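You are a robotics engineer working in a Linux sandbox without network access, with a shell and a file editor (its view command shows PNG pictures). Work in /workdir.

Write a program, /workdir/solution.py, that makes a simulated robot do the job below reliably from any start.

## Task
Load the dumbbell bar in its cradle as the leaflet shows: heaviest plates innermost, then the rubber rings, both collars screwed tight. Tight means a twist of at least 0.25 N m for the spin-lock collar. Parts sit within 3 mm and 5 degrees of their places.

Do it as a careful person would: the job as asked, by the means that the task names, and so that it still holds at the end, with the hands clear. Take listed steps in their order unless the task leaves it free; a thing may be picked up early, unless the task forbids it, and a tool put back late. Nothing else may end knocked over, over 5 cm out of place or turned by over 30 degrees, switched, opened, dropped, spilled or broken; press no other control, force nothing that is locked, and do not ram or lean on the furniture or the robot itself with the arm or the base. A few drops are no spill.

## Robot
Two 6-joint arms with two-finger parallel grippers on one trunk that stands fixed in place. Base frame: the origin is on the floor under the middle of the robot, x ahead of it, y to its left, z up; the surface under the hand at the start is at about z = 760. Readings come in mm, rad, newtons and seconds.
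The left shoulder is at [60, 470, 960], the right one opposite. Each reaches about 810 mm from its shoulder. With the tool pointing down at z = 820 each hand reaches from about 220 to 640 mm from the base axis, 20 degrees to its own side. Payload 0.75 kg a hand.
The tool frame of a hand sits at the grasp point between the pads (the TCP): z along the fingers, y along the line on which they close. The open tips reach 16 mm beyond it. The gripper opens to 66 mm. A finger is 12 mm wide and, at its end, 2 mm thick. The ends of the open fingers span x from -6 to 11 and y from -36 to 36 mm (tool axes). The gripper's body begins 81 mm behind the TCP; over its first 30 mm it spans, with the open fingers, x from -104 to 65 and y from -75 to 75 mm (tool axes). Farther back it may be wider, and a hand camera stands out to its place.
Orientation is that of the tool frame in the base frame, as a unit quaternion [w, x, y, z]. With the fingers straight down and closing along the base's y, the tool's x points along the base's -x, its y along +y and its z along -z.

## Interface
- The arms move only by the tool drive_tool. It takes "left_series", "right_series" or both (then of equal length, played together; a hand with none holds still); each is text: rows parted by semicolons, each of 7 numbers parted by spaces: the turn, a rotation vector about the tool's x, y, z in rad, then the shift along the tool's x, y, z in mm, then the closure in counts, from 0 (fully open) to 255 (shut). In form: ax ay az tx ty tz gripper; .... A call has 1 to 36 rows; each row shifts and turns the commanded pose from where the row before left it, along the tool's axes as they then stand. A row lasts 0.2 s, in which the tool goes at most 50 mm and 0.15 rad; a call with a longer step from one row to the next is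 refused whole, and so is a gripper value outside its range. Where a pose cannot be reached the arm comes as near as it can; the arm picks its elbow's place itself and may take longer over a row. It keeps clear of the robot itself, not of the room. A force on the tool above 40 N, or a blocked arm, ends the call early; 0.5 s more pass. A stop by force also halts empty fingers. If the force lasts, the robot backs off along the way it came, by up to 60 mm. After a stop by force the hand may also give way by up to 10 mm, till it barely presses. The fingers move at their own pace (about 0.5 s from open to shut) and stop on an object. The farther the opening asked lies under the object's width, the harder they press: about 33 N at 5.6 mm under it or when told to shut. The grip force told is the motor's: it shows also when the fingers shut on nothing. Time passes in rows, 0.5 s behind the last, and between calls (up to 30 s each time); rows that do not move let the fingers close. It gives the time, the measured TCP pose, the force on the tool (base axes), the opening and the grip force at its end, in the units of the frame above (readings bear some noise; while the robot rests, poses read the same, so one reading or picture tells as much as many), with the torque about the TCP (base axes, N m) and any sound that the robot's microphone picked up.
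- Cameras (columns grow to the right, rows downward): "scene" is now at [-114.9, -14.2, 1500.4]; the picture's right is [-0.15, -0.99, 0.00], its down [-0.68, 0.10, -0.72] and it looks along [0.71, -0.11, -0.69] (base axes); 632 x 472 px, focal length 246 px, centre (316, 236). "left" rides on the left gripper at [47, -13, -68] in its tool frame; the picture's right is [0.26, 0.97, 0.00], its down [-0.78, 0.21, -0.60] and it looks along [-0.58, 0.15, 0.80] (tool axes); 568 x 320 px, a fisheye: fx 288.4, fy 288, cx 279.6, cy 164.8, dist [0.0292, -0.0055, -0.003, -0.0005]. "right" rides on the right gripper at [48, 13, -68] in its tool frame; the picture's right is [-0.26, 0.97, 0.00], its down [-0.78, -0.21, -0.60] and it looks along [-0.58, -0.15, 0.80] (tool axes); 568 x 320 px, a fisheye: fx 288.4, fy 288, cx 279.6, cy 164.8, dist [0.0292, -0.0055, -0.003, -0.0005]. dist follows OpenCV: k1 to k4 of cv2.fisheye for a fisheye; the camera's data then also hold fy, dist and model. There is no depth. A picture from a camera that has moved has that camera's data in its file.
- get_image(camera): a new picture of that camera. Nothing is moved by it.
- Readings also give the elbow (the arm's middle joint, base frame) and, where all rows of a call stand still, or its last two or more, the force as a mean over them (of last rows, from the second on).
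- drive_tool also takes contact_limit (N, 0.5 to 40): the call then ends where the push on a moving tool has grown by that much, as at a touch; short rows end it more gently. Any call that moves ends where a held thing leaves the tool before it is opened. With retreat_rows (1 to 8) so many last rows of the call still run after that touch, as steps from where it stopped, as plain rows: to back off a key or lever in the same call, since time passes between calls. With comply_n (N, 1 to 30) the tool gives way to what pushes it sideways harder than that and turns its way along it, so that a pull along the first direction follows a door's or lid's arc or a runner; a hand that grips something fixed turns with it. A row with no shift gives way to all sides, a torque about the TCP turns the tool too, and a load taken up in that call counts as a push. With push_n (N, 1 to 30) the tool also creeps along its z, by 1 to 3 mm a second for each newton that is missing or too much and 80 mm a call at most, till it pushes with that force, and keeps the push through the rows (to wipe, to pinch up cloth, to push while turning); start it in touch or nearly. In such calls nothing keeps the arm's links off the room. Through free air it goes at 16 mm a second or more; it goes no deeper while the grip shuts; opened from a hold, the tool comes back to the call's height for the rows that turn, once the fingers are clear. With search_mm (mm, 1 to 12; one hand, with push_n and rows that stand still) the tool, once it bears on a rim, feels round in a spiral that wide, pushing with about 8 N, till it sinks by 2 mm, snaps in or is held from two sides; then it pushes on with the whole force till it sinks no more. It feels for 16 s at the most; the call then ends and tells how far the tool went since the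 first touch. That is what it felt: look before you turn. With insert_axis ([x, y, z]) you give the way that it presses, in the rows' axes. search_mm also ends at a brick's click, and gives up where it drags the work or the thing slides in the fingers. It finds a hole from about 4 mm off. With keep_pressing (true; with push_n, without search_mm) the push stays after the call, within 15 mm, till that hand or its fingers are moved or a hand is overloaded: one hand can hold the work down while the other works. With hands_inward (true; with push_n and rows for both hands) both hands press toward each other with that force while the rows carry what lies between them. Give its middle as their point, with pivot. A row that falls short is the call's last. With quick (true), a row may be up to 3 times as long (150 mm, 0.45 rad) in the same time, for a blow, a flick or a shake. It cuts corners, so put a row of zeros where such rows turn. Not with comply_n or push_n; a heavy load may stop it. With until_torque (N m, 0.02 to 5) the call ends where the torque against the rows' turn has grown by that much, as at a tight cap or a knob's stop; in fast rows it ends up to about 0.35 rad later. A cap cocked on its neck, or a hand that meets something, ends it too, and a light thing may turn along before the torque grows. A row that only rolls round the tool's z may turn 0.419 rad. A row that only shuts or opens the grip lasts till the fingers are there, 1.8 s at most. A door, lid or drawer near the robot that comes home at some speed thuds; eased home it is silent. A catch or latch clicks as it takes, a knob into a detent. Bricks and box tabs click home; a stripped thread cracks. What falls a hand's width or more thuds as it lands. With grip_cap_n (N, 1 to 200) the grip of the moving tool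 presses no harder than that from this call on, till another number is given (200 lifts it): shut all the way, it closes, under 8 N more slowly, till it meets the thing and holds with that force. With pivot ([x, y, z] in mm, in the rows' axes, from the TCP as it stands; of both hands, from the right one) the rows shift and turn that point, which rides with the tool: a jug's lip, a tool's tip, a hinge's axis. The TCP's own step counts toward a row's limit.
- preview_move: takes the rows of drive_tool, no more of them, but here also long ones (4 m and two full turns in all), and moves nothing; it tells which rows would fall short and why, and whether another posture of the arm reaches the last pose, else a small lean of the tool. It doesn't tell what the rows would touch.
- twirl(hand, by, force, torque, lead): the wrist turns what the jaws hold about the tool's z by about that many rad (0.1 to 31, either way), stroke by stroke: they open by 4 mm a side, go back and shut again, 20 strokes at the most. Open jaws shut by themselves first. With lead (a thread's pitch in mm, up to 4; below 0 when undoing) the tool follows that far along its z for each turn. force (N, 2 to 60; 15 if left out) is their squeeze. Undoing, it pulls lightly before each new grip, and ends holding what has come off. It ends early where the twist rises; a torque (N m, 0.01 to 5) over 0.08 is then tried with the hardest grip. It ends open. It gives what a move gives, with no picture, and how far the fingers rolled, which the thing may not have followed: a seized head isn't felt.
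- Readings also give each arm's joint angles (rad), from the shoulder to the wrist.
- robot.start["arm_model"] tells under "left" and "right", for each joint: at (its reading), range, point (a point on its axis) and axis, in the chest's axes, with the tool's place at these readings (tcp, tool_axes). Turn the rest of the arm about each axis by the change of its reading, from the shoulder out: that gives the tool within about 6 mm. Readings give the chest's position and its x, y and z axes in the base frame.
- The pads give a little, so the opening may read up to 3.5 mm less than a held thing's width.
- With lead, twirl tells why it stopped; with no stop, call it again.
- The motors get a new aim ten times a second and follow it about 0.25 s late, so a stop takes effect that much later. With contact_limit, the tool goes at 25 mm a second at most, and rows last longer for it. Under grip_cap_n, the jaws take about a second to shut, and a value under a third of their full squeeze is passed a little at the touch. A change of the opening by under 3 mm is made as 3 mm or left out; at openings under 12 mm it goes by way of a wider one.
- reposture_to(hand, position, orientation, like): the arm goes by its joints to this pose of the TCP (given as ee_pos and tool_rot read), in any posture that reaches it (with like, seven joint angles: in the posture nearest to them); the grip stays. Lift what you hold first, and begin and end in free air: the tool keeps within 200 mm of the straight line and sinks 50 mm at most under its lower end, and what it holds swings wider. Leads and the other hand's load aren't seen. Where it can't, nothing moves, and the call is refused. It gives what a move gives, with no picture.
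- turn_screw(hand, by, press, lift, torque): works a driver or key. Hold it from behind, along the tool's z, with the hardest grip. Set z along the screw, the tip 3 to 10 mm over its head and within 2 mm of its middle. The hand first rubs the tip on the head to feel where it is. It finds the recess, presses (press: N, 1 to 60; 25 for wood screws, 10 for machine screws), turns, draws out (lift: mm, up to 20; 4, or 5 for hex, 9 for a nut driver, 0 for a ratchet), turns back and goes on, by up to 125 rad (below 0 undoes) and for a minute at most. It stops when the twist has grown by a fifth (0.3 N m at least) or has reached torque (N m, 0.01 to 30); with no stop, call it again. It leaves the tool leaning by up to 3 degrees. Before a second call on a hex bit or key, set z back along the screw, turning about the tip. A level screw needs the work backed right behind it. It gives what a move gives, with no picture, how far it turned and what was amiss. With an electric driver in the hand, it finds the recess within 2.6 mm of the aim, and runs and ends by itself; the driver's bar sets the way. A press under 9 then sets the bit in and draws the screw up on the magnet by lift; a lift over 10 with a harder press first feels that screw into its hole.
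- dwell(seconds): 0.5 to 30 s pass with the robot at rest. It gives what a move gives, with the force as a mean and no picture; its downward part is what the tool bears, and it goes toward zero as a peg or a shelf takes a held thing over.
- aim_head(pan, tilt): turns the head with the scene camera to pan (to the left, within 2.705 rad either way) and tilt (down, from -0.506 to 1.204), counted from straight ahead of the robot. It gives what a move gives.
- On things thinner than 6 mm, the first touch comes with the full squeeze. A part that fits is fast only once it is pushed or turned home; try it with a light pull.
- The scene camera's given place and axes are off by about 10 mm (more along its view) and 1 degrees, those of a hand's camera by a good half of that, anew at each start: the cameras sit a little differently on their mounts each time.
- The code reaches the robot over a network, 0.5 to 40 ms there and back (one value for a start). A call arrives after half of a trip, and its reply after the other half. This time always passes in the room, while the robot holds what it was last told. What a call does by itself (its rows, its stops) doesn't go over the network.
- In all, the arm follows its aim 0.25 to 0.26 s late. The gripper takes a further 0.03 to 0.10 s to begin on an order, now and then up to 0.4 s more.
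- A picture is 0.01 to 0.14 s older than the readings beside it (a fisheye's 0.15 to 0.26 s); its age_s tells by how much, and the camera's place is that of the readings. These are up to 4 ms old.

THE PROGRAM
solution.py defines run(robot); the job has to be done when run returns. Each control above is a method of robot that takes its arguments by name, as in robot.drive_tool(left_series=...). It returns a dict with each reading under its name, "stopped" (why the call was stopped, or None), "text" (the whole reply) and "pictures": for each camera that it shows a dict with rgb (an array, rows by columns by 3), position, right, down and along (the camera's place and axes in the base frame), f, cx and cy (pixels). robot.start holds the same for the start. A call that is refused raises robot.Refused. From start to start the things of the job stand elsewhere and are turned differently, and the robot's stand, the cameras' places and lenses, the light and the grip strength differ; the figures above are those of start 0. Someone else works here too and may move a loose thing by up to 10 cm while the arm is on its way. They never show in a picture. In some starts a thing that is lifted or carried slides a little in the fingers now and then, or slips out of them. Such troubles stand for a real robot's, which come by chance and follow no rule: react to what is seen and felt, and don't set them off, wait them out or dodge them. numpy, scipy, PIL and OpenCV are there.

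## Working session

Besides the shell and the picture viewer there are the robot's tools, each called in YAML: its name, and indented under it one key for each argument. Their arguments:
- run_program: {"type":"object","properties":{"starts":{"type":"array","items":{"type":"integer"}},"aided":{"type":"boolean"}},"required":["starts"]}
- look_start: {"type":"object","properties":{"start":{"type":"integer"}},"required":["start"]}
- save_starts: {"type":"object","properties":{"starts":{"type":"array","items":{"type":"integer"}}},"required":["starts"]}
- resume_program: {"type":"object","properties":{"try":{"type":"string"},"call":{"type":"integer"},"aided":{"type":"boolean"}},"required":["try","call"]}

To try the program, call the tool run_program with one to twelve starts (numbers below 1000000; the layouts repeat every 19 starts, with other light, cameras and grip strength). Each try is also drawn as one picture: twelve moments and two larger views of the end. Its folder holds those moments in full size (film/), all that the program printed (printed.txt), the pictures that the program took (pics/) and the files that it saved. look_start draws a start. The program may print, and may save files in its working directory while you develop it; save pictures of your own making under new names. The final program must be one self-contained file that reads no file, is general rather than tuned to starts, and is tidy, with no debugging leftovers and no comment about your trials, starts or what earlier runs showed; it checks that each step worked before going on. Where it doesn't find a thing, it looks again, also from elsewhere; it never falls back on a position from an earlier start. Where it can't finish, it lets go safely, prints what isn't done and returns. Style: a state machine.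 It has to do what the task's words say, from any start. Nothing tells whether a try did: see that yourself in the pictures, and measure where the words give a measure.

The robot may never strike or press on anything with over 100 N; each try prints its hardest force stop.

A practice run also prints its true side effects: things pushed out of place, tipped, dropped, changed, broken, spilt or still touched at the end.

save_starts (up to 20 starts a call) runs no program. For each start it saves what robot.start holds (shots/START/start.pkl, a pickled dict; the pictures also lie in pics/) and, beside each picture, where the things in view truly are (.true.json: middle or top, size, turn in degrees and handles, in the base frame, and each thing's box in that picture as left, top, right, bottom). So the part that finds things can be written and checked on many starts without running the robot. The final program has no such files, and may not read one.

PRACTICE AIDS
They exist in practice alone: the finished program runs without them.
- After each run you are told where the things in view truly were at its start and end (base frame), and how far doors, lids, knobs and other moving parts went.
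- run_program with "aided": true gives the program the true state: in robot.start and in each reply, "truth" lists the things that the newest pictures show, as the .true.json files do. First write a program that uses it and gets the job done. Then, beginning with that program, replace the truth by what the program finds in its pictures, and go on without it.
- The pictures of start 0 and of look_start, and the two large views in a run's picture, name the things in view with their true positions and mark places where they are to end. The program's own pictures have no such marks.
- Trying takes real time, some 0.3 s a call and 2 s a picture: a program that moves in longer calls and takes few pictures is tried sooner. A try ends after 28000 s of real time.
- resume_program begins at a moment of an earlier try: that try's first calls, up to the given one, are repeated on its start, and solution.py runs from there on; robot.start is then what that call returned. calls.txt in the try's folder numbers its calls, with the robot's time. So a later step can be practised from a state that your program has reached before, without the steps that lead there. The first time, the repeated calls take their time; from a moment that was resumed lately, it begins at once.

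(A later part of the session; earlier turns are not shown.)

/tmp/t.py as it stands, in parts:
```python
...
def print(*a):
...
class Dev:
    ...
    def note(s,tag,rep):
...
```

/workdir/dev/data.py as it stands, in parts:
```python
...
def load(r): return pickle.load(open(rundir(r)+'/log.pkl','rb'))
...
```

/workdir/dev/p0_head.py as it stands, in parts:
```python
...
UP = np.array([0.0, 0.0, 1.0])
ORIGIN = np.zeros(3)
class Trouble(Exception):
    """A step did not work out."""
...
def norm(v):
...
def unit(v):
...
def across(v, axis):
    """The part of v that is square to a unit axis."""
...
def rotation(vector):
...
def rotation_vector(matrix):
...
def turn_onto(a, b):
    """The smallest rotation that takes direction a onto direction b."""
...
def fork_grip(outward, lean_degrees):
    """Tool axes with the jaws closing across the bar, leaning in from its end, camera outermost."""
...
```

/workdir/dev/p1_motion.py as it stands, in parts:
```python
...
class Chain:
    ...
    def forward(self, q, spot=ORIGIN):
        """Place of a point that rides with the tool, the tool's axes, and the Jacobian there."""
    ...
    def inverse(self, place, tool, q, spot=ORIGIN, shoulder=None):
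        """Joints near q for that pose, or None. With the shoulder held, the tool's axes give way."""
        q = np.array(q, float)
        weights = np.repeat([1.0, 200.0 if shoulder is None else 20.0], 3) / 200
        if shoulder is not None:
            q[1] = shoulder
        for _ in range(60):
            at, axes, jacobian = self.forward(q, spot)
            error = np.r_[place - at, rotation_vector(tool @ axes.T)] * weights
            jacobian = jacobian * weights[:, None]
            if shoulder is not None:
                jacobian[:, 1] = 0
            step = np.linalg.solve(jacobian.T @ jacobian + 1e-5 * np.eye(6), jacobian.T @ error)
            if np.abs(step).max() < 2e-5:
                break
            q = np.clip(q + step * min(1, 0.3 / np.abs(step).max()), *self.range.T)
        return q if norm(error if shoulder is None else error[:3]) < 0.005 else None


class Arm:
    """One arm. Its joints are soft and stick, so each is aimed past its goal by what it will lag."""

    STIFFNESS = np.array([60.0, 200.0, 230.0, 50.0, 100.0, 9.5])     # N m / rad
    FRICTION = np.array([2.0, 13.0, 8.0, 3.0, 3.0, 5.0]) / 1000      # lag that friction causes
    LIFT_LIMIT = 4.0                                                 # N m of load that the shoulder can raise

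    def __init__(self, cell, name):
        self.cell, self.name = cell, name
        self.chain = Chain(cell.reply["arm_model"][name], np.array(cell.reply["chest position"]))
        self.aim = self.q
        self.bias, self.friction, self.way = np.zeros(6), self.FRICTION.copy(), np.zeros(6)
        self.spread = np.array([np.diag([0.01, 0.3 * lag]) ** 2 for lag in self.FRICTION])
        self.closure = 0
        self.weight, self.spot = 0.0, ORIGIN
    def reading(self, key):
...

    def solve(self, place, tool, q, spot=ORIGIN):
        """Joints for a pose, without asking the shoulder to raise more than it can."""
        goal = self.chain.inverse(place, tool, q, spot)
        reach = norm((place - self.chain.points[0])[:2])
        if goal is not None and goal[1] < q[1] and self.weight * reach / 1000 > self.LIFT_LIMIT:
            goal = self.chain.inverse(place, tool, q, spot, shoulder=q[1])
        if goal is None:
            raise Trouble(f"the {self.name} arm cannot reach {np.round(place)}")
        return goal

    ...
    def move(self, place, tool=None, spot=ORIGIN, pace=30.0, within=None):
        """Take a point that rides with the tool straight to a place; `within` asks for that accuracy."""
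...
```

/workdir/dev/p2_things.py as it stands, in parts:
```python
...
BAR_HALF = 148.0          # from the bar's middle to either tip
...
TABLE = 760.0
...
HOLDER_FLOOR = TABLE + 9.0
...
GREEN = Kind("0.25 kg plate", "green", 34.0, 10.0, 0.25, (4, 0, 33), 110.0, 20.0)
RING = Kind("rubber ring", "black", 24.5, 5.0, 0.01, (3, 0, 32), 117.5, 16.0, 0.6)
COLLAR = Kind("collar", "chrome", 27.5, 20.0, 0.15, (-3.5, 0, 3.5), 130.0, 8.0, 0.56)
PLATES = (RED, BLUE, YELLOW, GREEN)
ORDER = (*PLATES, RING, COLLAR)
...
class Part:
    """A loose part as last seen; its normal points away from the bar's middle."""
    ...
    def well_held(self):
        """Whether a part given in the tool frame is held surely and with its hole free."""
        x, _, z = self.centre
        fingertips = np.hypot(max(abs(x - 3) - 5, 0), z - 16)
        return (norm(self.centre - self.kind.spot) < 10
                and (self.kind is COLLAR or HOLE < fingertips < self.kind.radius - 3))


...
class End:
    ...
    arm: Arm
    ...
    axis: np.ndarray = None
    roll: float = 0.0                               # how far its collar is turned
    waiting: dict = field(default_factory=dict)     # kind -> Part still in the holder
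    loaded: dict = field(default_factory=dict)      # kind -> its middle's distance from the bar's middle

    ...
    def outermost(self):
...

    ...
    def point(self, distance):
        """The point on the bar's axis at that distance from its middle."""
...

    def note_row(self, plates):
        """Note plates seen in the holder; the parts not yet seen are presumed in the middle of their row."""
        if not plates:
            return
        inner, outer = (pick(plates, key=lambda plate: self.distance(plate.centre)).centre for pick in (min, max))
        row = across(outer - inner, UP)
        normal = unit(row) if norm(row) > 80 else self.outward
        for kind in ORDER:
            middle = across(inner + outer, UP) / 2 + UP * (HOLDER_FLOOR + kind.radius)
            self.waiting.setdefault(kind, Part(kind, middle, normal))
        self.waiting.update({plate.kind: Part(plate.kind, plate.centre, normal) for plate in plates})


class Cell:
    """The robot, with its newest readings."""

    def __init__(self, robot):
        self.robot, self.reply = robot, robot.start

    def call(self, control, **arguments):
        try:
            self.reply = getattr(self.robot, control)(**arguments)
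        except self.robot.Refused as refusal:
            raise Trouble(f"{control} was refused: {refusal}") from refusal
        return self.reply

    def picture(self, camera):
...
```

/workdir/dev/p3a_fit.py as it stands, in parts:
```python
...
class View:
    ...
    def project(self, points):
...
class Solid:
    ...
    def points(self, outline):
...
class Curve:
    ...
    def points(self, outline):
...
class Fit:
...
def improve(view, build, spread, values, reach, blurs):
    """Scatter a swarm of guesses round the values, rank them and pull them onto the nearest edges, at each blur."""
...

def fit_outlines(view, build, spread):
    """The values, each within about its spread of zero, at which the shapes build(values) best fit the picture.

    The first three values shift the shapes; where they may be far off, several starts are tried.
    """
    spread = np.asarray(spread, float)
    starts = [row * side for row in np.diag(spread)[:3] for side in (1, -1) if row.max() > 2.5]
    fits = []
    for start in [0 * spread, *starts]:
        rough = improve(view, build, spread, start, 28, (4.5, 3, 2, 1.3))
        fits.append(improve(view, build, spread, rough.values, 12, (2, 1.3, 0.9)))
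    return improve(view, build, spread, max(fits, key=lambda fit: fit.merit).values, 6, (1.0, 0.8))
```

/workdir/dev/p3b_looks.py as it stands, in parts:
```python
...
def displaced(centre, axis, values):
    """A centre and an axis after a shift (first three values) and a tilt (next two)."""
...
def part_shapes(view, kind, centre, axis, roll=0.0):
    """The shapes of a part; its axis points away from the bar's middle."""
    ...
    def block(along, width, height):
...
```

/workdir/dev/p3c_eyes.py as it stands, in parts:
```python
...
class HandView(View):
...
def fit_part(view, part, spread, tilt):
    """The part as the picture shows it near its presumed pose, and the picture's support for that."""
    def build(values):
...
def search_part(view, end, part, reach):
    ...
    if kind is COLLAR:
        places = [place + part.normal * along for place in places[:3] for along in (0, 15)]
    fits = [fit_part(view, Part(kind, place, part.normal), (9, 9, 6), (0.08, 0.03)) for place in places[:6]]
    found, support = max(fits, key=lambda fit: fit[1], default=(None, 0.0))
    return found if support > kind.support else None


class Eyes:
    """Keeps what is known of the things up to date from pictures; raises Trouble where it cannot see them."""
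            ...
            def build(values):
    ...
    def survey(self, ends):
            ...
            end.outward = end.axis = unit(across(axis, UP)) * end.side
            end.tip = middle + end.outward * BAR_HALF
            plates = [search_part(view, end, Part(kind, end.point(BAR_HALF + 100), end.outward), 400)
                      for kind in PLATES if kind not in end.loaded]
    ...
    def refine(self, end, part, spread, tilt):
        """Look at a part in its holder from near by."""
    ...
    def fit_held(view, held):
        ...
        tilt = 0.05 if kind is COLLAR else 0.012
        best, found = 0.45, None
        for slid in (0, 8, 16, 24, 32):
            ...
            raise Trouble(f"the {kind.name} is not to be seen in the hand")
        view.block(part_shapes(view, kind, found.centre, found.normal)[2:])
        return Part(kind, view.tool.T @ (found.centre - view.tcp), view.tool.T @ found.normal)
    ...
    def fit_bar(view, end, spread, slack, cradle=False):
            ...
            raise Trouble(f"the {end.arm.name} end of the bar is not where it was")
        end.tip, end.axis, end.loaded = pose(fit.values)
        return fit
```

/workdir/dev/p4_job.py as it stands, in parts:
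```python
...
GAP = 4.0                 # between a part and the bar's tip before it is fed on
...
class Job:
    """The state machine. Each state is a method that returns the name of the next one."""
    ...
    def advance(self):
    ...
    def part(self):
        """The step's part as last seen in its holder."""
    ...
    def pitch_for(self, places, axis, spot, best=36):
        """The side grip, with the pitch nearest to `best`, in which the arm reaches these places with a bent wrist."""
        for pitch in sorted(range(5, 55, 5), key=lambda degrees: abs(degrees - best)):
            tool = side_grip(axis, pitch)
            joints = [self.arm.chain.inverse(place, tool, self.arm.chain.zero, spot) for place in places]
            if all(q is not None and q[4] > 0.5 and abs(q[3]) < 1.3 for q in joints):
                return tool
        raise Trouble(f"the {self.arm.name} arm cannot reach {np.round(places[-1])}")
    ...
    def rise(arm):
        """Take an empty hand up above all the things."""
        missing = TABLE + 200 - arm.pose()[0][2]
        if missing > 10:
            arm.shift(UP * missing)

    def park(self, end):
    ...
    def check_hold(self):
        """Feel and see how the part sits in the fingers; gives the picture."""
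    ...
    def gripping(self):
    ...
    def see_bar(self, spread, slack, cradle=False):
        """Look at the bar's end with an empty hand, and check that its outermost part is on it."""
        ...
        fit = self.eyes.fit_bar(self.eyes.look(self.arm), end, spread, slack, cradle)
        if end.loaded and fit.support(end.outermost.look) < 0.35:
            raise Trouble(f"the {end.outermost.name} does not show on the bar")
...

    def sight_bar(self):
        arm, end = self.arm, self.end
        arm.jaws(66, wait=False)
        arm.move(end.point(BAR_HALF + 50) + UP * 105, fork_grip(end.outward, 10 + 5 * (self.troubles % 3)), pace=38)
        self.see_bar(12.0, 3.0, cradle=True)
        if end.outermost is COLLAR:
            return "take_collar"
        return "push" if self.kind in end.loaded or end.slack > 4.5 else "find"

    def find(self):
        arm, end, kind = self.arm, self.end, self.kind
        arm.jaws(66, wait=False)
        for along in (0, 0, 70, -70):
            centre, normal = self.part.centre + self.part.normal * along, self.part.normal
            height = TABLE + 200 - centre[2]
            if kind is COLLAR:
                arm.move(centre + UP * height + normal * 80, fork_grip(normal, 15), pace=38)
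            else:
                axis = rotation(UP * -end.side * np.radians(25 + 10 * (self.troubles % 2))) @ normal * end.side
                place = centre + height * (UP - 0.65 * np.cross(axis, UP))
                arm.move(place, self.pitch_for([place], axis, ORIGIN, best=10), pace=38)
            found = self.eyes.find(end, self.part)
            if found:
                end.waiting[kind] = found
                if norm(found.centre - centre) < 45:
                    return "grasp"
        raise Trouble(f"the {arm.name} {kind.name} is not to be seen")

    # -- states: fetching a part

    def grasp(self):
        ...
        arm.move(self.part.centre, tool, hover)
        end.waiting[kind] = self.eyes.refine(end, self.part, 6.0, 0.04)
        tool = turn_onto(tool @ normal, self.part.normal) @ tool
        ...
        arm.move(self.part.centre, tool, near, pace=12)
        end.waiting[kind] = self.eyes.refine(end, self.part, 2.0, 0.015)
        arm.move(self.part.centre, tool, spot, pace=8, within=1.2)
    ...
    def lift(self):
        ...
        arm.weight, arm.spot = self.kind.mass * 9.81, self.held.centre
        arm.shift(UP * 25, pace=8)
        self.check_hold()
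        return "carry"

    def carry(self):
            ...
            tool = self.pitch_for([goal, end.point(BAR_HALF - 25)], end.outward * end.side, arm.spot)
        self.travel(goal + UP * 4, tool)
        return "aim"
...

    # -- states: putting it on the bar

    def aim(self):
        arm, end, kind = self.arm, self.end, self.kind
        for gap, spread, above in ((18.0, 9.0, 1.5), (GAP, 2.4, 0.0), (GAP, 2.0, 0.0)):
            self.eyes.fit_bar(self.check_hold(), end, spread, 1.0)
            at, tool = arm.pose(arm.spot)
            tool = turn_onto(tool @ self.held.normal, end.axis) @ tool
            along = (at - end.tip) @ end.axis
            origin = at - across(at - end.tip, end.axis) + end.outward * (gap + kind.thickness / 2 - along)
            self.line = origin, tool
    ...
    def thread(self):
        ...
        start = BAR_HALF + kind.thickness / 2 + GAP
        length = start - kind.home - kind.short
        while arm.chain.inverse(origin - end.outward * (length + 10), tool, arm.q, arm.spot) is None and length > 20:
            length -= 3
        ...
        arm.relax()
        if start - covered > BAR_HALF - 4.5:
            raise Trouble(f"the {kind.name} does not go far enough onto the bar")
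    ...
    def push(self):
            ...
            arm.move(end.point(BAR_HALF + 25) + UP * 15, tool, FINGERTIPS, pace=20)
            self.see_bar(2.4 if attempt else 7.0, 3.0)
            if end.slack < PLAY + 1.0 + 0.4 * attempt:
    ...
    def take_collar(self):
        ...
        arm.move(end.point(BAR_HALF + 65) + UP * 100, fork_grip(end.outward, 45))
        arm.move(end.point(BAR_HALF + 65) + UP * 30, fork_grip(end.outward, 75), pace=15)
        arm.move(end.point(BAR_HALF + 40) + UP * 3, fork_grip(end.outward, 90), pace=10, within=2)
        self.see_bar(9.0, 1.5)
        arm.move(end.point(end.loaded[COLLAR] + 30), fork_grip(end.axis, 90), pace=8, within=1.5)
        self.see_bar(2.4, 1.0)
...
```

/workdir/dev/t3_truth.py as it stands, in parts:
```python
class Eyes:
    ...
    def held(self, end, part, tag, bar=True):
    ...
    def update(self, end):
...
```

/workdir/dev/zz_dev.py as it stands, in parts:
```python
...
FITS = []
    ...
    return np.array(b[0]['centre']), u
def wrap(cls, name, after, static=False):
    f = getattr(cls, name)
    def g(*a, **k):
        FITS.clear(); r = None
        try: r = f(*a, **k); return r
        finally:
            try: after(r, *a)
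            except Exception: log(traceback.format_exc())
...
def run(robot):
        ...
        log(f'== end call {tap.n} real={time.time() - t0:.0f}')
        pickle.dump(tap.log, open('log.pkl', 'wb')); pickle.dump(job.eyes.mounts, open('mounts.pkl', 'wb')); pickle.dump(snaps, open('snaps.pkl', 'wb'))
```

View /workdir/view/a.png

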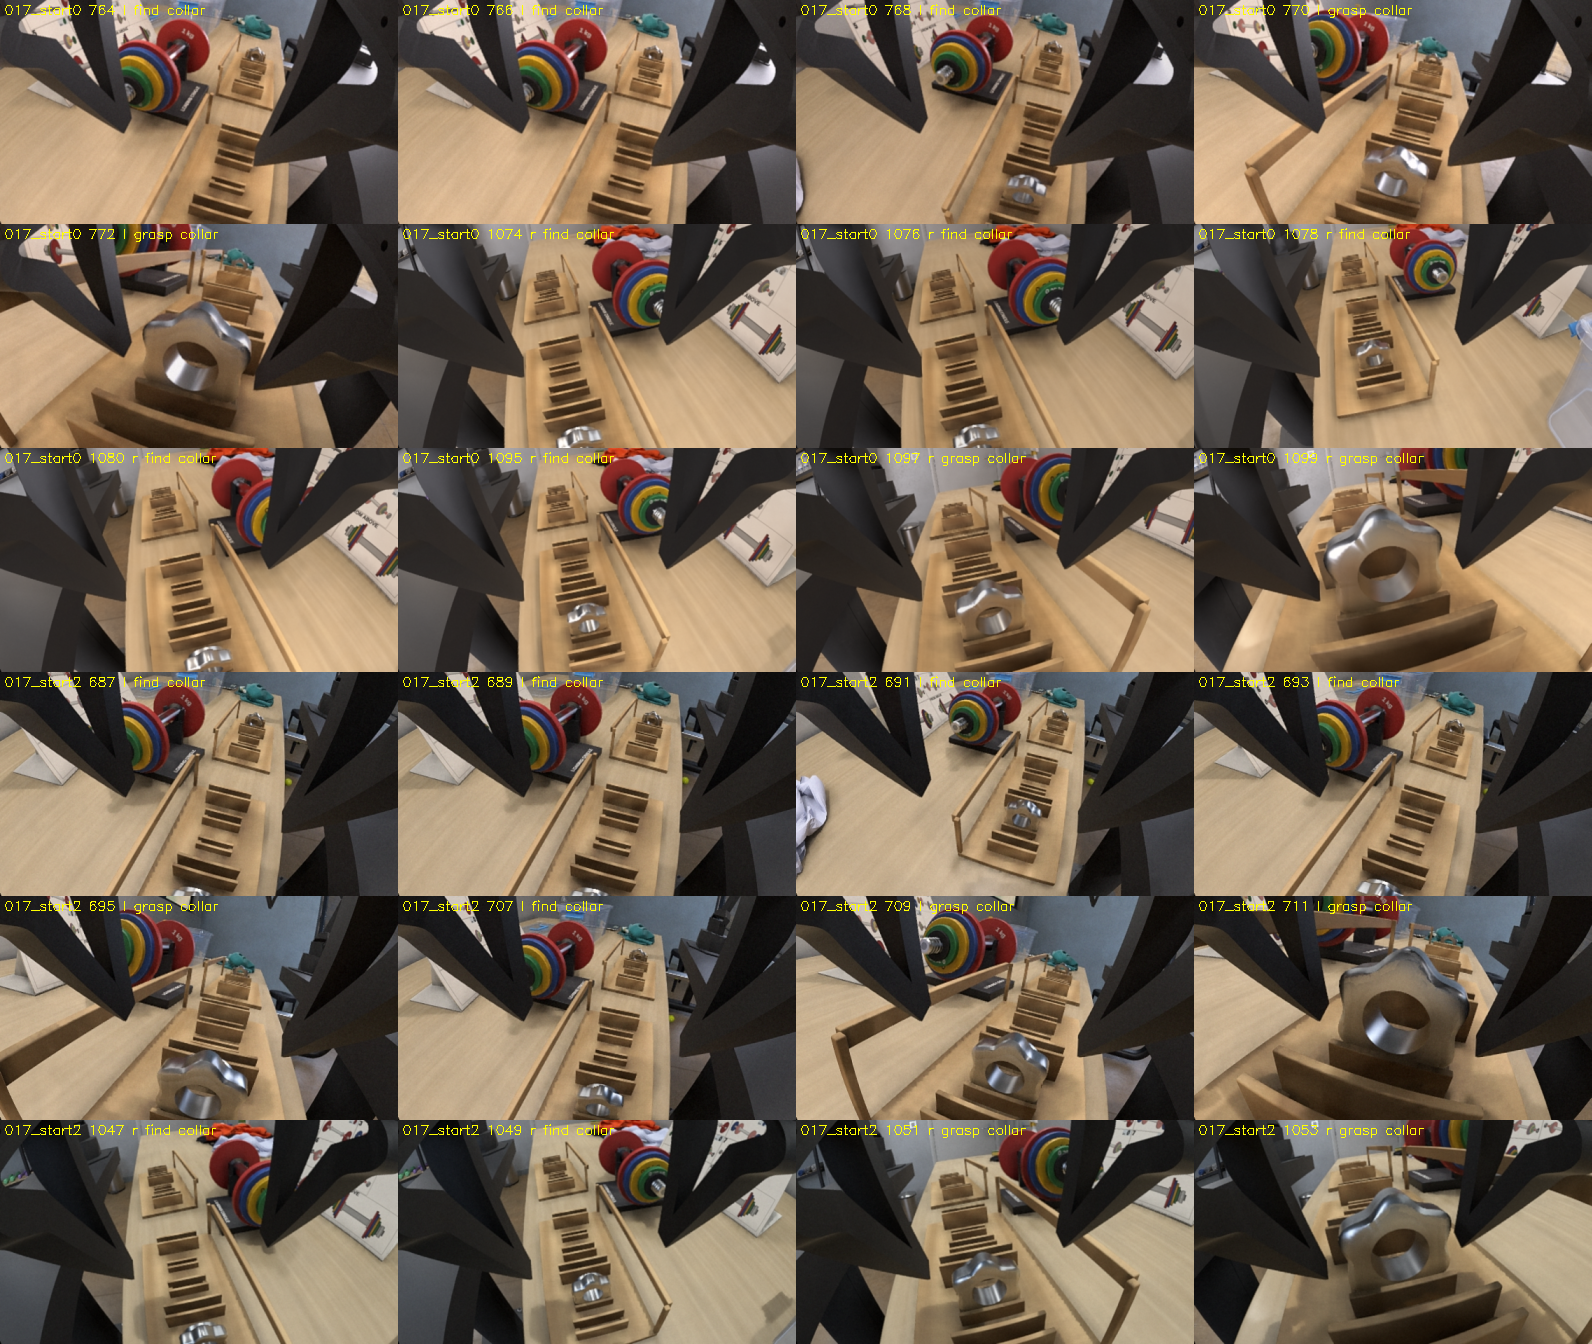

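```bash
cd /workdir; for r in 017_start0 017_start2 017_start13; do for h in left right; do echo "## $r $h"; awk -v h=$h '/^== /{s=$0; n=0; k=$8 $9} /refine #/{n++; if (s ~ h) {match($0,/err \[[^]]*\]/); printf "%s%s ", (n==1? k" ":""), substr($0,RSTART+4,RLENGTH-4)}} /held #/{ if (s ~ h && s ~ /lift/) {match($0,/err \[[^]]*\]/); e=substr($0,RSTART+4,RLENGTH-4); match($0,/\[[^]]*\]/); print "held", e, substr($0,RSTART,RLENGTH)}}' runs/$r/out.txt | tr -s ' '; done; done; python3 dev/sheet.py 017_start0 'grasp rubber' 4 0.7 500 680
```

```text
## 017_start0 left
1kg [ 5.4 -4.3 5.3] [ 3.2 -3.3 3.2] held [ 2.3 -2.8 3.4] [18.6 0.1 39. ]
0.75kg [ 5. -5.1 5.5] [ 1.5 -3.7 3.6] held [ 1.3 -2.9 3.4] [17. 0.2 33.8]
0.5kg [ 6.3 -1.2 1.9] [3.1 0.1 0.7] held [ 1.6 -0.4 1.3] [11.5 0.1 32.4]
0.25kg [ 5.5 -5.3 2.6] [ 2.8 -4.5 1.6] held [ 1.5 -4.5 2.3] [ 4.7 0.1 31.7]
rubberring [ 4.6 -5.4 2.9] [ 0.7 -5.1 1.9] held [ 0.8 -4.4 2.5] [ 3.7 0.2 31.9]
collar [-1.8 2.2 0.5] [-1.9 -1.2 -0.3] held [-1.9 -2. -1.1] [-2.7 -0.6 2.9]
## 017_start0 right
1kg [9.3 0.8 6.7] [ 6.5 -1.9 4.1] held [4.4 2.3 3.7] [17.9 0.1 39.4]
0.75kg [7.8 1.8 6.7] [4.5 2.9 4.3] held [3.4 2.7 4.8] [17.6 0.1 34.5]
0.5kg [ 5.3 -1.5 2.8] [ 4.9 -3. 0.4] held [ 2.6 -0.1 0.9] [12.3 -0.2 32. ]
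0.25kg [7.1 3.3 4.2] [6.9 2.3 2.4] held [4. 3.5 3.9] [ 6.1 -0. 31.2]
rubberring [12.4 3.9 2.9] [10.9 3.6 0.9] held [2.2 3.7 4.5] [ 8.9 0.3 24.6]
rubberring [9.2 3.8 3.9] [5.8 4.4 3.8] held [2.7 4.3 4.1] [ 6.5 0.2 30.2]
rubberring [11.7 3.3 4.1] [11. 3.3 2. ] held [5.5 3.4 0.9] [ 7.3 -0.1 30.3]
rubberring [6.5 4.3 5.4] [2.7 4.5 4.3] held [2.8 4.3 4.1] [ 2.8 0.4 31.8]
collar [-4.2 -0.6 -0. ] [-3.6 3.5 -0.1] held [-3.3 3.2 -1.3] [-2. 0.3 3. ]
## 017_start2 left
1kg [ 1.6 -3.3 3.2] [-0.4 -2.5 1.7] held [-0.4 -2.7 1.2] [18.5 -0.1 39.4]
0.75kg [ 1.6 -4.3 2.9] [-0.3 -2.9 1.4] held [-0. -2.4 0.8] [15.2 -0.1 34.2]
0.5kg [4. 0.5 0.2] [ 1.6 -0.4 0.8] held [1.1 0.2 0.6] [11.4 0.3 33.3]
0.25kg [ 3.1 -2.4 0.5] [ 0.3 -2.3 0.3] held [-0.6 -2.6 1.1] [ 5.3 0.2 31.6]
rubberring [-0.2 -3.5 2.2] [-1.2 -3.1 1.1] held [-1.8 -3.5 1.6] [ 4.2 0.1 30.7]
collar collar [-4.9 4. -0.5] [-4.7 2.4 -0.8] held [-4.8 3.1 -0.9] [-3.9 -0.4 3.8]
## 017_start2 right
1kg [ 9.5 -6.9 4.3] [ 9.3 -8.3 1.8] held [ 7.8 -2.9 1.9] [19.5 -0.2 39.7]
0.75kg [10.6 -7. 1.9] [ 9.3 -5.1 0.3] held [ 7. -2.9 0.3] [17.4 -0.2 33.6]
0.5kg [ 5.5 -7.4 1.6] [ 6.1 -4.5 -0.4] held [ 5.7 -3.2 -0.1] [10.8 -0.2 32.8]
0.25kg [10.8 -5.7 1.7] [11.8 -4.8 0.1] held [ 8.3 -2.7 0.4] [ 6.5 -0.4 31. ]
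rubberring [11.4 -5.1 2.2] [ 8.2 -3.4 1.3] held [ 6.8 -2.4 1.1] [ 3.6 -0.1 30.1]
rubberring [ 8.6 -4.9 2.6] [ 8.9 -2.8 1.6] held [ 6.5 -2.4 2. ] [ 4.9 -0.1 30.6]
collar [-2.7 1.6 1.3] [-0.8 3.2 0.5] held [-0.5 1.6 -1. ] [-4.6 -0.3 3.3]
## 017_start13 left
1kg [-1.6 20. -8.5] [ 1.9 20.1 -6. ] held [ 0.8 15.5 -5.2] [18.6 0. 38.1]
0.75kg [ 0.8 18.2 -10.4] [ 3.1 19.1 -8.8] held [ 1.8 14.4 -8.1] [15.9 -0. 34.4]
0.5kg [-2.1 20.4 -5.6] [ 1. 20.2 -6.3] held [ 0.1 17.3 -4.2] [ 8.2 -0.1 31.6]
0.25kg [ 0.1 19. -8.3] [ 3.4 17.4 -7.7] held [ 3.6 16.9 -6.7] [ 3.3 0.3 32.8]
rubberring [-5.2 18.5 -2.5] [-3.5 17.9 -2.2] rubberring rubberring [-5.3 17.8 -4.5] [-2.8 17.6 -4.4] held [-0.1 17.3 -6.5] [-0.2 -0.9 35.2]
collar [4.1 4.3 5.9] [7.5 6.8 3.7] held [6.7 6.8 3.8] [-5. -0.1 2.9]
## 017_start13 right
1kg [-4. 3.8 0.1] [-4.8 2.3 -0.1] held [-5. 2.4 -0.2] [17.8 0. 39.1]
0.75kg [-2.5 3.2 -1.1] [-3.7 1.9 -0.4] held [-4.5 2.2 -0.6] [17.1 0.1 33.9]
0.5kg [1. 2.3 0.4] [0.9 1. 0.7] held [0.6 1.2 0.5] [11.9 -0. 33. ]
0.25kg [-5. 2.1 -1.6] [-4.9 0.9 -1.3] held [-4.4 1.6 -0.3] [ 5.3 -0.2 31.9]
rubberring [-4.3 1.7 -0.9] [-5.8 1.3 -0.7] held [-5.7 2.1 -0.7] [ 4.7 0.1 31.3]
8
```

View /workdir/view/a.png

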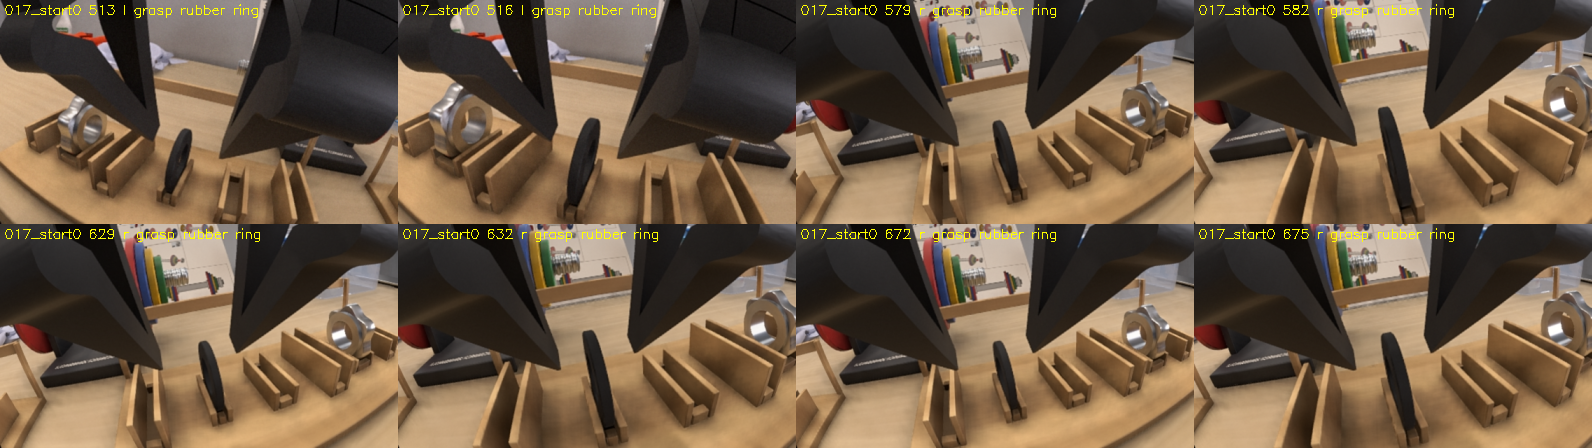

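```bash
cd /workdir; mkdir -p dev/old5; cp dev/p*.py dev/old5/; python3 - <<'E'
import re
def sub(f,a,b,n=1):
    s=open(f).read(); assert s.count(a)>=1,(f,a[:50]); open(f,'w').write(s.replace(a,b,n))
f='dev/p1_motion.py'
sub(f,'''        """Joints near q for that pose, or None. With the shoulder held, the tool's axes give way."""
        q = np.array(q, float)
        weights = np.repeat([1.0, 200.0 if shoulder is None else 20.0], 3) / 200
        if shoulder is not None:
            q[1] = shoulder
        for _ in range(60):
            at, axes, jacobian = self.forward(q, spot)
            error = np.r_[place - at, rotation_vector(tool @ axes.T)] * weights
            jacobian = jacobian * weights[:, None]
            if shoulder is not None:
                jacobian[:, 1] = 0
''','''        """Joints near q for that pose, or None. With the shoulder held, the tool gives way, mainly about its y."""
        q, weights = np.array(q, float), np.eye(6)
        weights[:3] /= 200
        if shoulder is not None:
            q[1], weights[3:, 3:] = shoulder, np.diag([0.1, 0.01, 0.1]) @ tool.T
        for _ in range(60):
            at, axes, jacobian = self.forward(q, spot)
            error = weights @ np.r_[place - at, rotation_vector(tool @ axes.T)]
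            jacobian = weights @ jacobian
            if shoulder is not None:
                jacobian[:, 1] = 0
''')
sub(f,'''    LIFT_LIMIT = 4.0                                                 # N m of load that the shoulder can raise
''','''    OWN_WEIGHT = 16.9                                                # N, as if all of it hung at the wrist
    WRIST = np.array([0.0, 0.0, -200.0])                             # in the tool frame
    LIFT_LIMIT = 12.0                                                # N m that the shoulder can raise
''')
sub(f,'''    def solve(self, place, tool, q, spot=ORIGIN):
        """Joints for a pose, without asking the shoulder to raise more than it can."""
        goal = self.chain.inverse(place, tool, q, spot)
        reach = norm((place - self.chain.points[0])[:2])
        if goal is not None and goal[1] < q[1] and self.weight * reach / 1000 > self.LIFT_LIMIT:
''','''    def shoulder_load(self, q):
        loads = ((self.OWN_WEIGHT, self.WRIST), (self.weight, self.spot))
        return -sum(weight * self.chain.forward(q, spot)[2][2, 1] for weight, spot in loads) / 1000

    def reaches(self, place, tool, spot=ORIGIN):
        """Whether the arm takes that pose with its wrist bent and some reach to spare."""
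        q = self.chain.inverse(place, tool, self.chain.zero, spot)
        return q is not None and q[4] > 0.5 and abs(q[3]) < 1.3

    def solve(self, place, tool, q, spot=ORIGIN):
        """Joints for a pose, without asking the shoulder to raise more than it can."""
        goal = self.chain.inverse(place, tool, q, spot)
        if goal is not None and goal[1] < q[1] and self.shoulder_load(q) > self.LIFT_LIMIT:
''')
f='dev/p3a_fit.py'
s=open(f).read(); i=s.index('def fit_outlines')
open(f,'w').write(s[:i]+'''def fit_outlines(view, build, spread):
    """The values, each within about its spread of zero, at which the shapes build(values) best fit the picture.

    The first three values shift the shapes; starts are tried all over the part of the picture that they span.
    """
    spread = np.asarray(spread, float)
    middles = [view.project(build(values)[0].corners.mean(axis=0)) for values in (0 * spread, *np.diag(spread)[:3] / 10)]
    per_pixel = np.linalg.pinv((np.array(middles[1:]) - middles[0]) * 10)
    grid = np.array([(column + row / 2, 0.87 * row) for column in range(-5, 6) for row in range(-4, 5)]) * 26
    shifts = sorted(grid @ per_pixel, key=norm)[:37]
    starts = [np.r_[shift, np.zeros(len(spread) - 3)] * spread for shift in shifts if norm(shift) < 2.3]
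    fits = sorted((improve(view, build, spread, start, 28, (4.5, 3, 2, 1.3)) for start in starts),
                  key=lambda fit: -fit.merit)
    fits = [improve(view, build, spread, fit.values, 12, (2, 1.3, 0.9)) for fit in fits[:6]]
    return improve(view, build, spread, max(fits, key=lambda fit: fit.merit).values, 6, (1.0, 0.8))
''')
E
ls shots | wc -l; ls shots/11 shots/11/pics; python3 - <<'E'
import json,glob
print(open(glob.glob('/workdir/shots/11/**/*scene*.true.json',recursive=True)[0]).read()[:600])
E
cat dev/x14.py | head -60
```

```text
19
shots/11:
pics
start.pkl

shots/11/pics:
000_left.json
000_left.png
000_left.true.json
000_right.json
000_right.png
000_right.true.json
000_scene.json
000_scene.png
000_scene.true.json
{"time_s": 0.0, "things": [{"name": "change plate", "centre": [305.0, 485.0, 815.0], "size": [93.0, 93.0, 10.0], "yaw": 88.0, "tilt": 90, "foot_top_z": [769.0, 862.0], "box": [155, 198, 178, 232]}, {"name": "change plate", "centre": [305.0, 393.0, 833.0], "size": [128.0, 128.0, 10.0], "yaw": 87.0, "tilt": 90, "foot_top_z": [769.0, 897.0], "box": [183, 191, 209, 240]}, {"name": "rubber ring", "centre": [305.0, 347.0, 794.0], "size": [49.0, 49.0, 5.0], "yaw": 88.0, "tilt": 90, "foot_top_z": [769.0, 818.0], "box": [213, 217, 222, 235]}, {"name": "change plate", "centre": [305.0, 301.0, 803.0], "s
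import vz
from vz import *
_fo=fit_outlines; REC=[]
def fo(v,b,s):
    f=_fo(v,b,s); REC.append((v,f,np.vstack(DEBUG) if DEBUG else np.zeros((0,2)))); return f
vz.fit_outlines=fo
ims=[]
for e in select(' find collar'):
    v=hview(e); side=1 if e['cam']=='left' else -1; k=COLLAR
    c=truth_part(e,k,v.p); REC.clear()
    F=list(search_part(v,Part(k,c+[40,40,0],np.array([0,side,0.])),190))
    print([(p-c).round().tolist() for p in v.patches('chrome',769+27.5*1.15,55)])
    im=show(v,None,'',1.6,None,np.vstack([np.zeros((0,2))]+[r[2] for r in REC]),np.concatenate([np.zeros(0,bool)]+[r[1].hits for r in REC]))
    ims+=[im,cv2.resize(np.dstack([v.likeness['chrome']*255]*3).astype(np.uint8)[::-1,::-1],im.shape[1::-1])]
sheet(ims,2)
for e in select(' find collar'):
    v=hview(e); side=1 if e['cam']=='left' else -1; c=truth_part(e,COLLAR,v.p)
    P=v.project(part_shapes(v,COLLAR,c,np.array([0,side,0.]))[0].corners); n=np.gradient(P,axis=0)[:,::-1]*[1,-1]; print('outward?',np.sign(((P-P.mean(0))*n).sum(1)).mean())
    rng=np.random.default_rng(1)
    for i in range(12):
        d=rng.normal(size=3)*[10,12,3] if i<8 else np.array([0,-46*side*(i-7),0])
        p,s=fit_part(v,Part(COLLAR,c+d,np.array([0,side,0.])),(10,10,6),(.08,.03)); print(d,p.centre-c,round(s,2))
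```

```bash
cd /workdir; python3 - <<'E'
def sub(f,a,b,n=1):
    s=open(f).read(); assert s.count(a)>=1,(f,a[:50]); open(f,'w').write(s.replace(a,b,n))
f='dev/p2_things.py'
sub(f,'(3, 0, 32), 117.5','(3, 0, 33), 117.5')
sub(f,'HOLE < fingertips < self','HOLE - 1.5 < fingertips < self')
sub(f,'''    roll: float = 0.0                               # how far its collar is turned
''','''    rough: np.ndarray = None                        # the tip by the head's camera, till the hand's has seen it too
    offset: np.ndarray = 0.0                        # from what the head's camera sees to what the hand's does
    row: np.ndarray = None                          # the direction of the holder's row of slots
    foot: np.ndarray = None                         # where the part last lifted stood on the holder's floor
    roll: float = 0.0                               # how far its collar is turned
''')
s=open(f).read(); i=s.index('    def note_row'); j=s.index('class Cell')
open(f,'w').write(s[:i]+'''    def note_row(self, plates):
        """Note plates seen in the holder; the parts not yet seen are presumed in the gaps between them."""
        if not plates:
            return
        feet = sorted((across(plate.centre, UP) for plate in plates), key=self.distance)
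        if self.row is None or len(feet) > 2:
            self.row = unit(feet[-1] - feet[0]) if norm(feet[-1] - feet[0]) > 120 else self.outward
        gaps = [(a + b) / 2 for a, b in zip(feet, feet[1:]) if norm(b - a) > 70] or feet
        for kind in ORDER:
            foot = gaps[-1 if kind is COLLAR else 0]
            self.waiting.setdefault(kind, Part(kind, foot + UP * (HOLDER_FLOOR + kind.radius), self.row))
        self.waiting.update({plate.kind: Part(plate.kind, plate.centre, self.row) for plate in plates})

    def note_found(self, found):
        """Note a part found by the hand's camera; where a plate was off, so are the others in its holder."""
        shift = across(found.centre - self.waiting[found.kind].centre, UP) * (found.kind in PLATES)
        self.waiting = {kind: Part(kind, part.centre + shift, part.normal) for kind, part in self.waiting.items()}
        self.waiting[found.kind] = found

    def on_floor(self, part):
        """The part as it would stand in line with the one last lifted, if that is about where it is; else None."""
        aside = None if self.foot is None else across(part.centre - UP * part.kind.radius - self.foot, self.row)
        return Part(part.kind, part.centre - aside, part.normal) if aside is not None and norm(aside) < 14 else None


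'''+s[j:])
f='dev/p3c_eyes.py'
sub(f,'''        places = [place + part.normal * along for place in places[:3] for along in (0, 15)]
    fits = [fit_part(view, Part(kind, place, part.normal), (9, 9, 6), (0.08, 0.03)) for place in places[:6]]
    found, support = max(fits, key=lambda fit: fit[1], default=(None, 0.0))
    return found if support > kind.support else None
''','''        places = [part.centre] + [place + part.normal * 8 for place in places]
    fits = [fit_part(view, Part(kind, place, part.normal), (11, 11, 6), (0.08, 0.03)) for place in places[:5]]
    found, support = max(fits, key=lambda fit: fit[1], default=(None, 0.0))
    return found if support > kind.support - 0.1 * (kind is COLLAR) else None
''')
sub(f,'''            end.tip = middle + end.outward * BAR_HALF
''','''            end.rough = middle + end.outward * BAR_HALF
            end.tip = end.rough + end.offset
''')
s=open(f).read(); i=s.index('        best, found = 0.45, None'); j=s.index('        view.block(part_shapes')
open(f,'w').write(s[:i]+'''        best, found = 0.42, None
        for slid in (0, 8, 16, 24, 32):
            def pose(values):
                return displaced(view.tcp + view.tool @ (held.centre + down * slid + values[:3]),
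                                 view.tool @ held.normal, np.r_[ORIGIN, values[3:]])

            fit = fit_outlines(view, lambda values: part_shapes(view, kind, *pose(values), values[5]),
                               [3.0, 0.6, 3.0, tilt, tilt, 0.06])
            if fit.support() > best:
                best, found = fit.support() + 0.06, Part(kind, *pose(fit.values))
            if best > 0.85:
                break
        view.blocked = fingers
        if found is None:
            raise Trouble(f"the {kind.name} is not to be seen in the hand")
'''+s[j:])
sub(f,'''        end.tip, end.axis, end.loaded = pose(fit.values)
''','''        end.tip, end.axis, end.loaded = pose(fit.values)
        if end.rough is not None:
            end.offset, end.rough = end.tip - end.rough, None
''')
f='dev/p4_job.py'
sub(f,'''            joints = [self.arm.chain.inverse(place, tool, self.arm.chain.zero, spot) for place in places]
            if all(q is not None and q[4] > 0.5 and abs(q[3]) < 1.3 for q in joints):
''','''            if all(self.arm.reaches(place, tool, spot) for place in places):
''')
sub(f,'''the arm reaches these places with a bent wrist."""''','''the arm reaches these places."""''')
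sub(f,'''        missing = TABLE + 200 - arm.pose()[0][2]
        if missing > 10:
            arm.shift(UP * missing)
''','''        at = arm.pose()[0]
        missing = TABLE + 200 - at[2]
        if missing > 10:
            arm.shift((UP + 0.4 * unit(across(arm.chain.points[0] - at, UP))) * missing)
''')
sub(f,'fit.support(end.outermost.look) < 0.35','fit.support(end.outermost.look) < 0.28')
s=open(f).read(); i=s.index('    def sight_bar'); j=s.index('    # -- states: fetching')
open(f,'w').write(s[:i]+'''    def sight_bar(self):
        arm, end = self.arm, self.end
        arm.jaws(66, wait=False)
        tools = [fork_grip(end.outward, lean + 5 * (self.troubles % 3)) for lean in (10, 20, 30)]
        poses = [(end.point(BAR_HALF + 30) - tool[:, 2] * 110, tool) for tool in tools]
        arm.move(*next((pose for pose in poses if arm.reaches(*pose)), poses[-1]), pace=38)
        self.see_bar(15.0, 3.0, cradle=True)
        if end.outermost is COLLAR:
            return "take_collar"
        return "push" if self.kind in end.loaded or end.slack > 8 else "find"

    def find(self):
        arm, end, kind = self.arm, self.end, self.kind
        arm.jaws(66, wait=False)
        for along in (0, 70, -70):
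            centre = self.part.centre + end.row * along
            height = TABLE + 200 - centre[2]
            if kind is COLLAR:
                arm.move(centre + UP * height + end.row * 80, fork_grip(end.row, 15), pace=38)
            else:
                axis = rotation(UP * -end.side * np.radians(25 + 10 * (self.troubles % 2))) @ end.row * end.side
                place = centre + height * (UP - 0.65 * np.cross(axis, UP))
                arm.move(place, self.pitch_for([place], axis, ORIGIN, best=10), pace=38)
            found = self.eyes.find(end, self.part)
            if found:
                end.note_found(found)
                return "grasp"
        raise Trouble(f"the {arm.name} {kind.name} is not to be seen")

'''+s[j:])
sub(f,'''self.eyes.refine(end, self.part, 6.0, 0.04)''','''self.eyes.refine(end, self.part, 8.0, 0.04)
        edge_on = end.on_floor(self.part) if kind is RING else None
        end.waiting[kind] = edge_on or self.part''')
sub(f,'''self.eyes.refine(end, self.part, 2.0, 0.015)''','''self.eyes.refine(end, self.part, (0.8, 2.0, 0.8) if edge_on else 2.0, 0.015)''')
sub(f,'''        arm.shift(UP * 25, pace=8)
        self.check_hold()
''','''        tcp, tool = arm.pose()
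        arm.shift(UP * 25, pace=8)
        try:
            self.check_hold()
        finally:
            self.end.foot = tcp + tool @ self.held.centre - UP * self.kind.radius
''')
s=open(f).read(); i=s.index('        self.travel(goal + UP * 4'); j=s.index('    # -- states: putting it')
open(f,'w').write(s[:i]+'''        self.travel(goal + UP * 8, tool)
        self.line = goal, tool
        return "aim"

    def travel(self, goal, tool):
        """Carry the held part over the holder's rail and the bar's tip, and lower it to a place."""
        arm = self.arm
        at = arm.pose(arm.spot)[0]
        if norm((goal - at)[:2]) > 60:
            height = HOLDER_FLOOR + self.kind.radius + 115
            for place, axes in ((at, None), (goal, tool)):
                arm.move(across(place, UP) + UP * height, axes, arm.spot, pace=22)
        arm.move(goal, tool, arm.spot, pace=18)

'''+s[j:])
sub(f,'''((18.0, 9.0, 1.5), (GAP''','''((18.0, 11.0, 1.5), (GAP''')
sub(f,'''            at, tool = arm.pose(arm.spot)
            tool = turn_onto(tool @ self.held.normal, end.axis) @ tool
            along = (at - end.tip) @ end.axis
''','''            at, tool = arm.pose(arm.spot)[0], self.line[1]
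            tool = turn_onto(tool @ self.held.normal, end.axis) @ tool
            along = (at - end.tip) @ end.axis
''')
sub(f,'''        length = start - kind.home - kind.short
''','''        length = start - min(kind.home + kind.short + max(end.slack, 0) * (kind is not COLLAR), BAR_HALF - 7)
''')
sub(f,'''        if start - covered > BAR_HALF - 4.5:''','''        if start - covered > BAR_HALF - 4.5 or not self.gripping():''')
sub(f,'''self.see_bar(2.4 if attempt else 7.0, 3.0)''','''self.see_bar(2.4 if attempt else 9.0, 3.0)''')
sub(f,'''        arm.move(end.point(BAR_HALF + 65) + UP * 30, fork_grip(end.outward, 75), pace=15)
        arm.move(end.point(BAR_HALF + 40) + UP * 3, fork_grip(end.outward, 90), pace=10, within=2)
        self.see_bar(9.0, 1.5)
''','''        arm.move(end.point(BAR_HALF + 60) + UP * 40, fork_grip(end.outward, 70), pace=15)
        self.see_bar(12.0, 1.5)
        arm.move(end.point(BAR_HALF + 40) + UP * 3, fork_grip(end.outward, 90), pace=10, within=2)
        self.see_bar(6.0, 1.5)
''')
f='dev/zz_dev.py'
sub(f,'''        FITS.clear(); r = None
        try: r = f(*a, **k); return r
        finally:
''','''        FITS.clear(); r = None; t = time.process_time()
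        rec = None
        if cls is Eyes and name in ('find', 'refine', 'fit_held', 'fit_bar'):
            rec = dict(name=name, args=[_light(x) for x in a], kw=k, tag=JOB.cell.robot.tag); VIS.append(rec)
        try: r = f(*a, **k); return r
        finally:
            if rec: rec.update(n=JOB.cell.robot.n, out=_light(r), after=[_light(x) for x in a], cpu=time.process_time() - t)
''')
sub(f,'''def wrap(cls''','''VIS = []
def _light(x):
    import copy
    if isinstance(x, End): return ('End', {k: copy.deepcopy({kk.look: (_light(vv)) for kk, vv in v.items()} if isinstance(v, dict) else v) for k, v in vars(x).items() if k != 'arm'})
    if isinstance(x, Part): return ('Part', x.kind.look, x.centre.copy(), x.normal.copy())
    if isinstance(x, Fit): return ('Fit', x.values, x.support(), {l: x.support(l) for l in set(x.looks)})
    return None if isinstance(x, (Eyes, View)) else x
def wrap(cls''')
sub(f,"pickle.dump(tap.log, open('log.pkl', 'wb'));","pickle.dump(VIS, open('vis.pkl', 'wb')); pickle.dump(tap.log, open('log.pkl', 'wb'));")
E
cat > dev/mock.py <<'E'
"""kinematic dry run over all layouts: mock.py [starts]"""
import sys,pickle,json,glob; sys.path.insert(0,'/workdir/dev')
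DEBUG=None
for f in ('p0_head','p1_motion','p2_things','p3a_fit','p3b_looks','p3c_eyes','p4_job'): exec(compile(open(f'/workdir/dev/{f}.py').read(),f+'.py','exec'))
np.set_printoptions(precision=1,suppress=True,linewidth=220)
class R:
    Refused=RuntimeError
def go(s,seed,putback):
    rng=np.random.default_rng(seed); r=R(); r.start=pickle.load(open(f'/workdir/shots/{s}/start.pkl','rb'))
    T=json.load(open(f'/workdir/shots/{s}/pics/000_scene.true.json'))['things']; B=np.array([t for t in T if t['name']=='dumbbell bar'][0]['centre'])
    Q={}; W={}; note={}
    def mx(k,v,tag):
        if v>note.get(k,(-1e9,))[0]: note[k]=(round(float(v),2),tag)
    Arm.q=property(lambda a: Q.setdefault(a.name,np.array(a.reading('joint angles'))[a.chain.live]).copy())
    Arm.width=property(lambda a: W.get(a.name,66)); Arm.lead=lambda a,q,w: np.zeros(6); Arm.flex=lambda a,q,f,sp: np.zeros(6)
    def send(a,aims,rest=1,**o):
        for q in aims:
            tag=f'{a.name[0]}:{job.state}:{job.kind.look}'
            if q[1]<a.q[1]-2e-3: mx('liftload',a.shoulder_load(a.q),tag)
            mx('step',np.abs(q-a.q).max(),tag); mx('-q4',-q[4],tag); mx('q3',abs(q[3]),tag)
            mx('limit',-np.min(np.r_[q-a.chain.range[:,0],a.chain.range[:,1]-q]),tag)
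            Q[a.name]=q.copy(); a.aim=q
            if job.held and job.state in('thread',) and job.kind is not COLLAR:
                t=a.pose()[1]; mx('pitchdev',np.degrees(norm(rotation_vector(t@job.line[1].T))),tag); mx('normdev',np.degrees(norm(np.cross(t[:,1],job.line[1][:,1]))),tag)
            if job.held and job.kind is not COLLAR: mx('pitch',np.degrees(np.arccos(-a.pose()[1][2,2])),tag)
    Arm.send=send; Arm.anchor=lambda a: None; Cell.call=lambda *a,**k: None
    def jaws(a,o,wait=True): W[a.name]=o if o else (50 if job.kind is COLLAR else job.kind.thickness)
    Arm.jaws=jaws; Arm.roll=lambda a,q,angle,f: 0.5
    err={h:rng.normal(size=3)*0.04 for h in('left','right')}; off={h:rng.normal(size=3)*4 for h in err}
    def E(a): t=a.pose()[1]; return t@np.cross(err[a.name],[0,0,200.])+off[a.name]+rng.normal(size=3), rotation(t@err[a.name]).T
    def true(end,k):
        name={RING:'rubber ring',COLLAR:'spin-lock collar'}.get(k,'change plate')
        c=[t for t in T if t['name']==name and abs(t['size'][0]-2*k.radius)<2 and (t['centre'][1]-B[1])*end.side>0]
        return np.array(c[0]['centre'])
    def survey(e,ends):
        h=rng.normal(size=3)*[20,10,3]
        for end in ends:
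            end.outward=end.axis=np.array([0,end.side,0.]); end.rough=B+h+end.outward*BAR_HALF; end.tip=end.rough+end.offset
            end.note_row([Part(k,true(end,k)+h,end.outward) for k in PLATES if k not in end.loaded])
    def see(e,end,p,*a): d,t=E(end.arm); return Part(p.kind,true(end,p.kind)-d,t@end.outward)
    def bar(v,end,*a,**k):
        d,t=E(end.arm); end.tip=B+end.outward*BAR_HALF-d; end.axis=t@end.outward
        if end.rough is not None: end.offset,end.rough=end.tip-end.rough,None
        if end.outermost is COLLAR and job.state=='screw': end.loaded[COLLAR]=130
        return Fit(None,0,np.ones(99,bool),np.array([end.outermost.look if end.loaded else '']*99))
    Eyes.survey=survey; Eyes.find=Eyes.refine=see; Eyes.look=lambda *a: None; Eyes.fit_held=staticmethod(lambda v,h: h); Eyes.fit_bar=staticmethod(bar)
    Eyes.calibrate=lambda e,a: e.mounts.update({a.name:0})
    job=Job(r); done=set()
    while job.state:
        job.state=job.advance()
        if putback and job.state=='thread' and (job.end.side,job.kind) not in done: done.add((job.end.side,job.kind)); job.troubles=3; job.state='recover'
    print(s,seed,' '.join(f'{k}={v[0]}({v[1]})' for k,v in note.items() if v[0]>dict(liftload=12.05,step=.5,q3=1.45,limit=-.1,pitchdev=9,normdev=1.5,pitch=58)[k] ) if 0 else ' '.join(f'{k}={v[0]}({v[1]})' for k,v in note.items() if v[0]>{'liftload':12.1,'step':.5,'q3':1.45,'limit':-.1,'pitchdev':9,'normdev':1.5,'pitch':58,'-q4':-.3}[k]))
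_p=print
def print(*a):
    if not str(a[0]).startswith('Done'): _p(*a)
pb=int(sys.argv[1]); n=int(sys.argv[2])
for s in map(int,sys.argv[3:]):
    for seed in range(n): go(s,seed+s*100,pb)
E
export OMP_NUM_THREADS=1 OPENBLAS_NUM_THREADS=1; time python3 dev/mock.py 0 3 0 1 11 13 17 2>&1 | cut -c1-250 | tail -50
```

```text
0 0 q3=1.78(r:screw:chrome)
0 1 q3=1.87(r:screw:chrome)
0 2 q3=1.92(r:screw:chrome)
1 100 q3=1.89(r:screw:chrome)
1 101 q3=1.91(r:screw:chrome)
1 102 q3=1.96(r:screw:chrome)
Traceback (most recent call last):
  File "/workdir/dev/mock.py", line 58, in <module>
    for seed in range(n): go(s,seed+s*100,pb)
                          ~~^^^^^^^^^^^^^^^^^
  File "/workdir/dev/mock.py", line 10, in go
    T=json.load(open(f'/workdir/shots/{s}/pics/000_scene.true.json'))['things']; B=np.array([t for t in T if t['name']=='dumbbell bar'][0]['centre'])
                                                                                            ~~~~~~~~~~~~~~~~~~~~~~~~~~~~~~~~~~~~~~~~~~~^^^
IndexError: list index out of range
real	0m20.912s
user	0m20.636s
sys	0m0.092s
```

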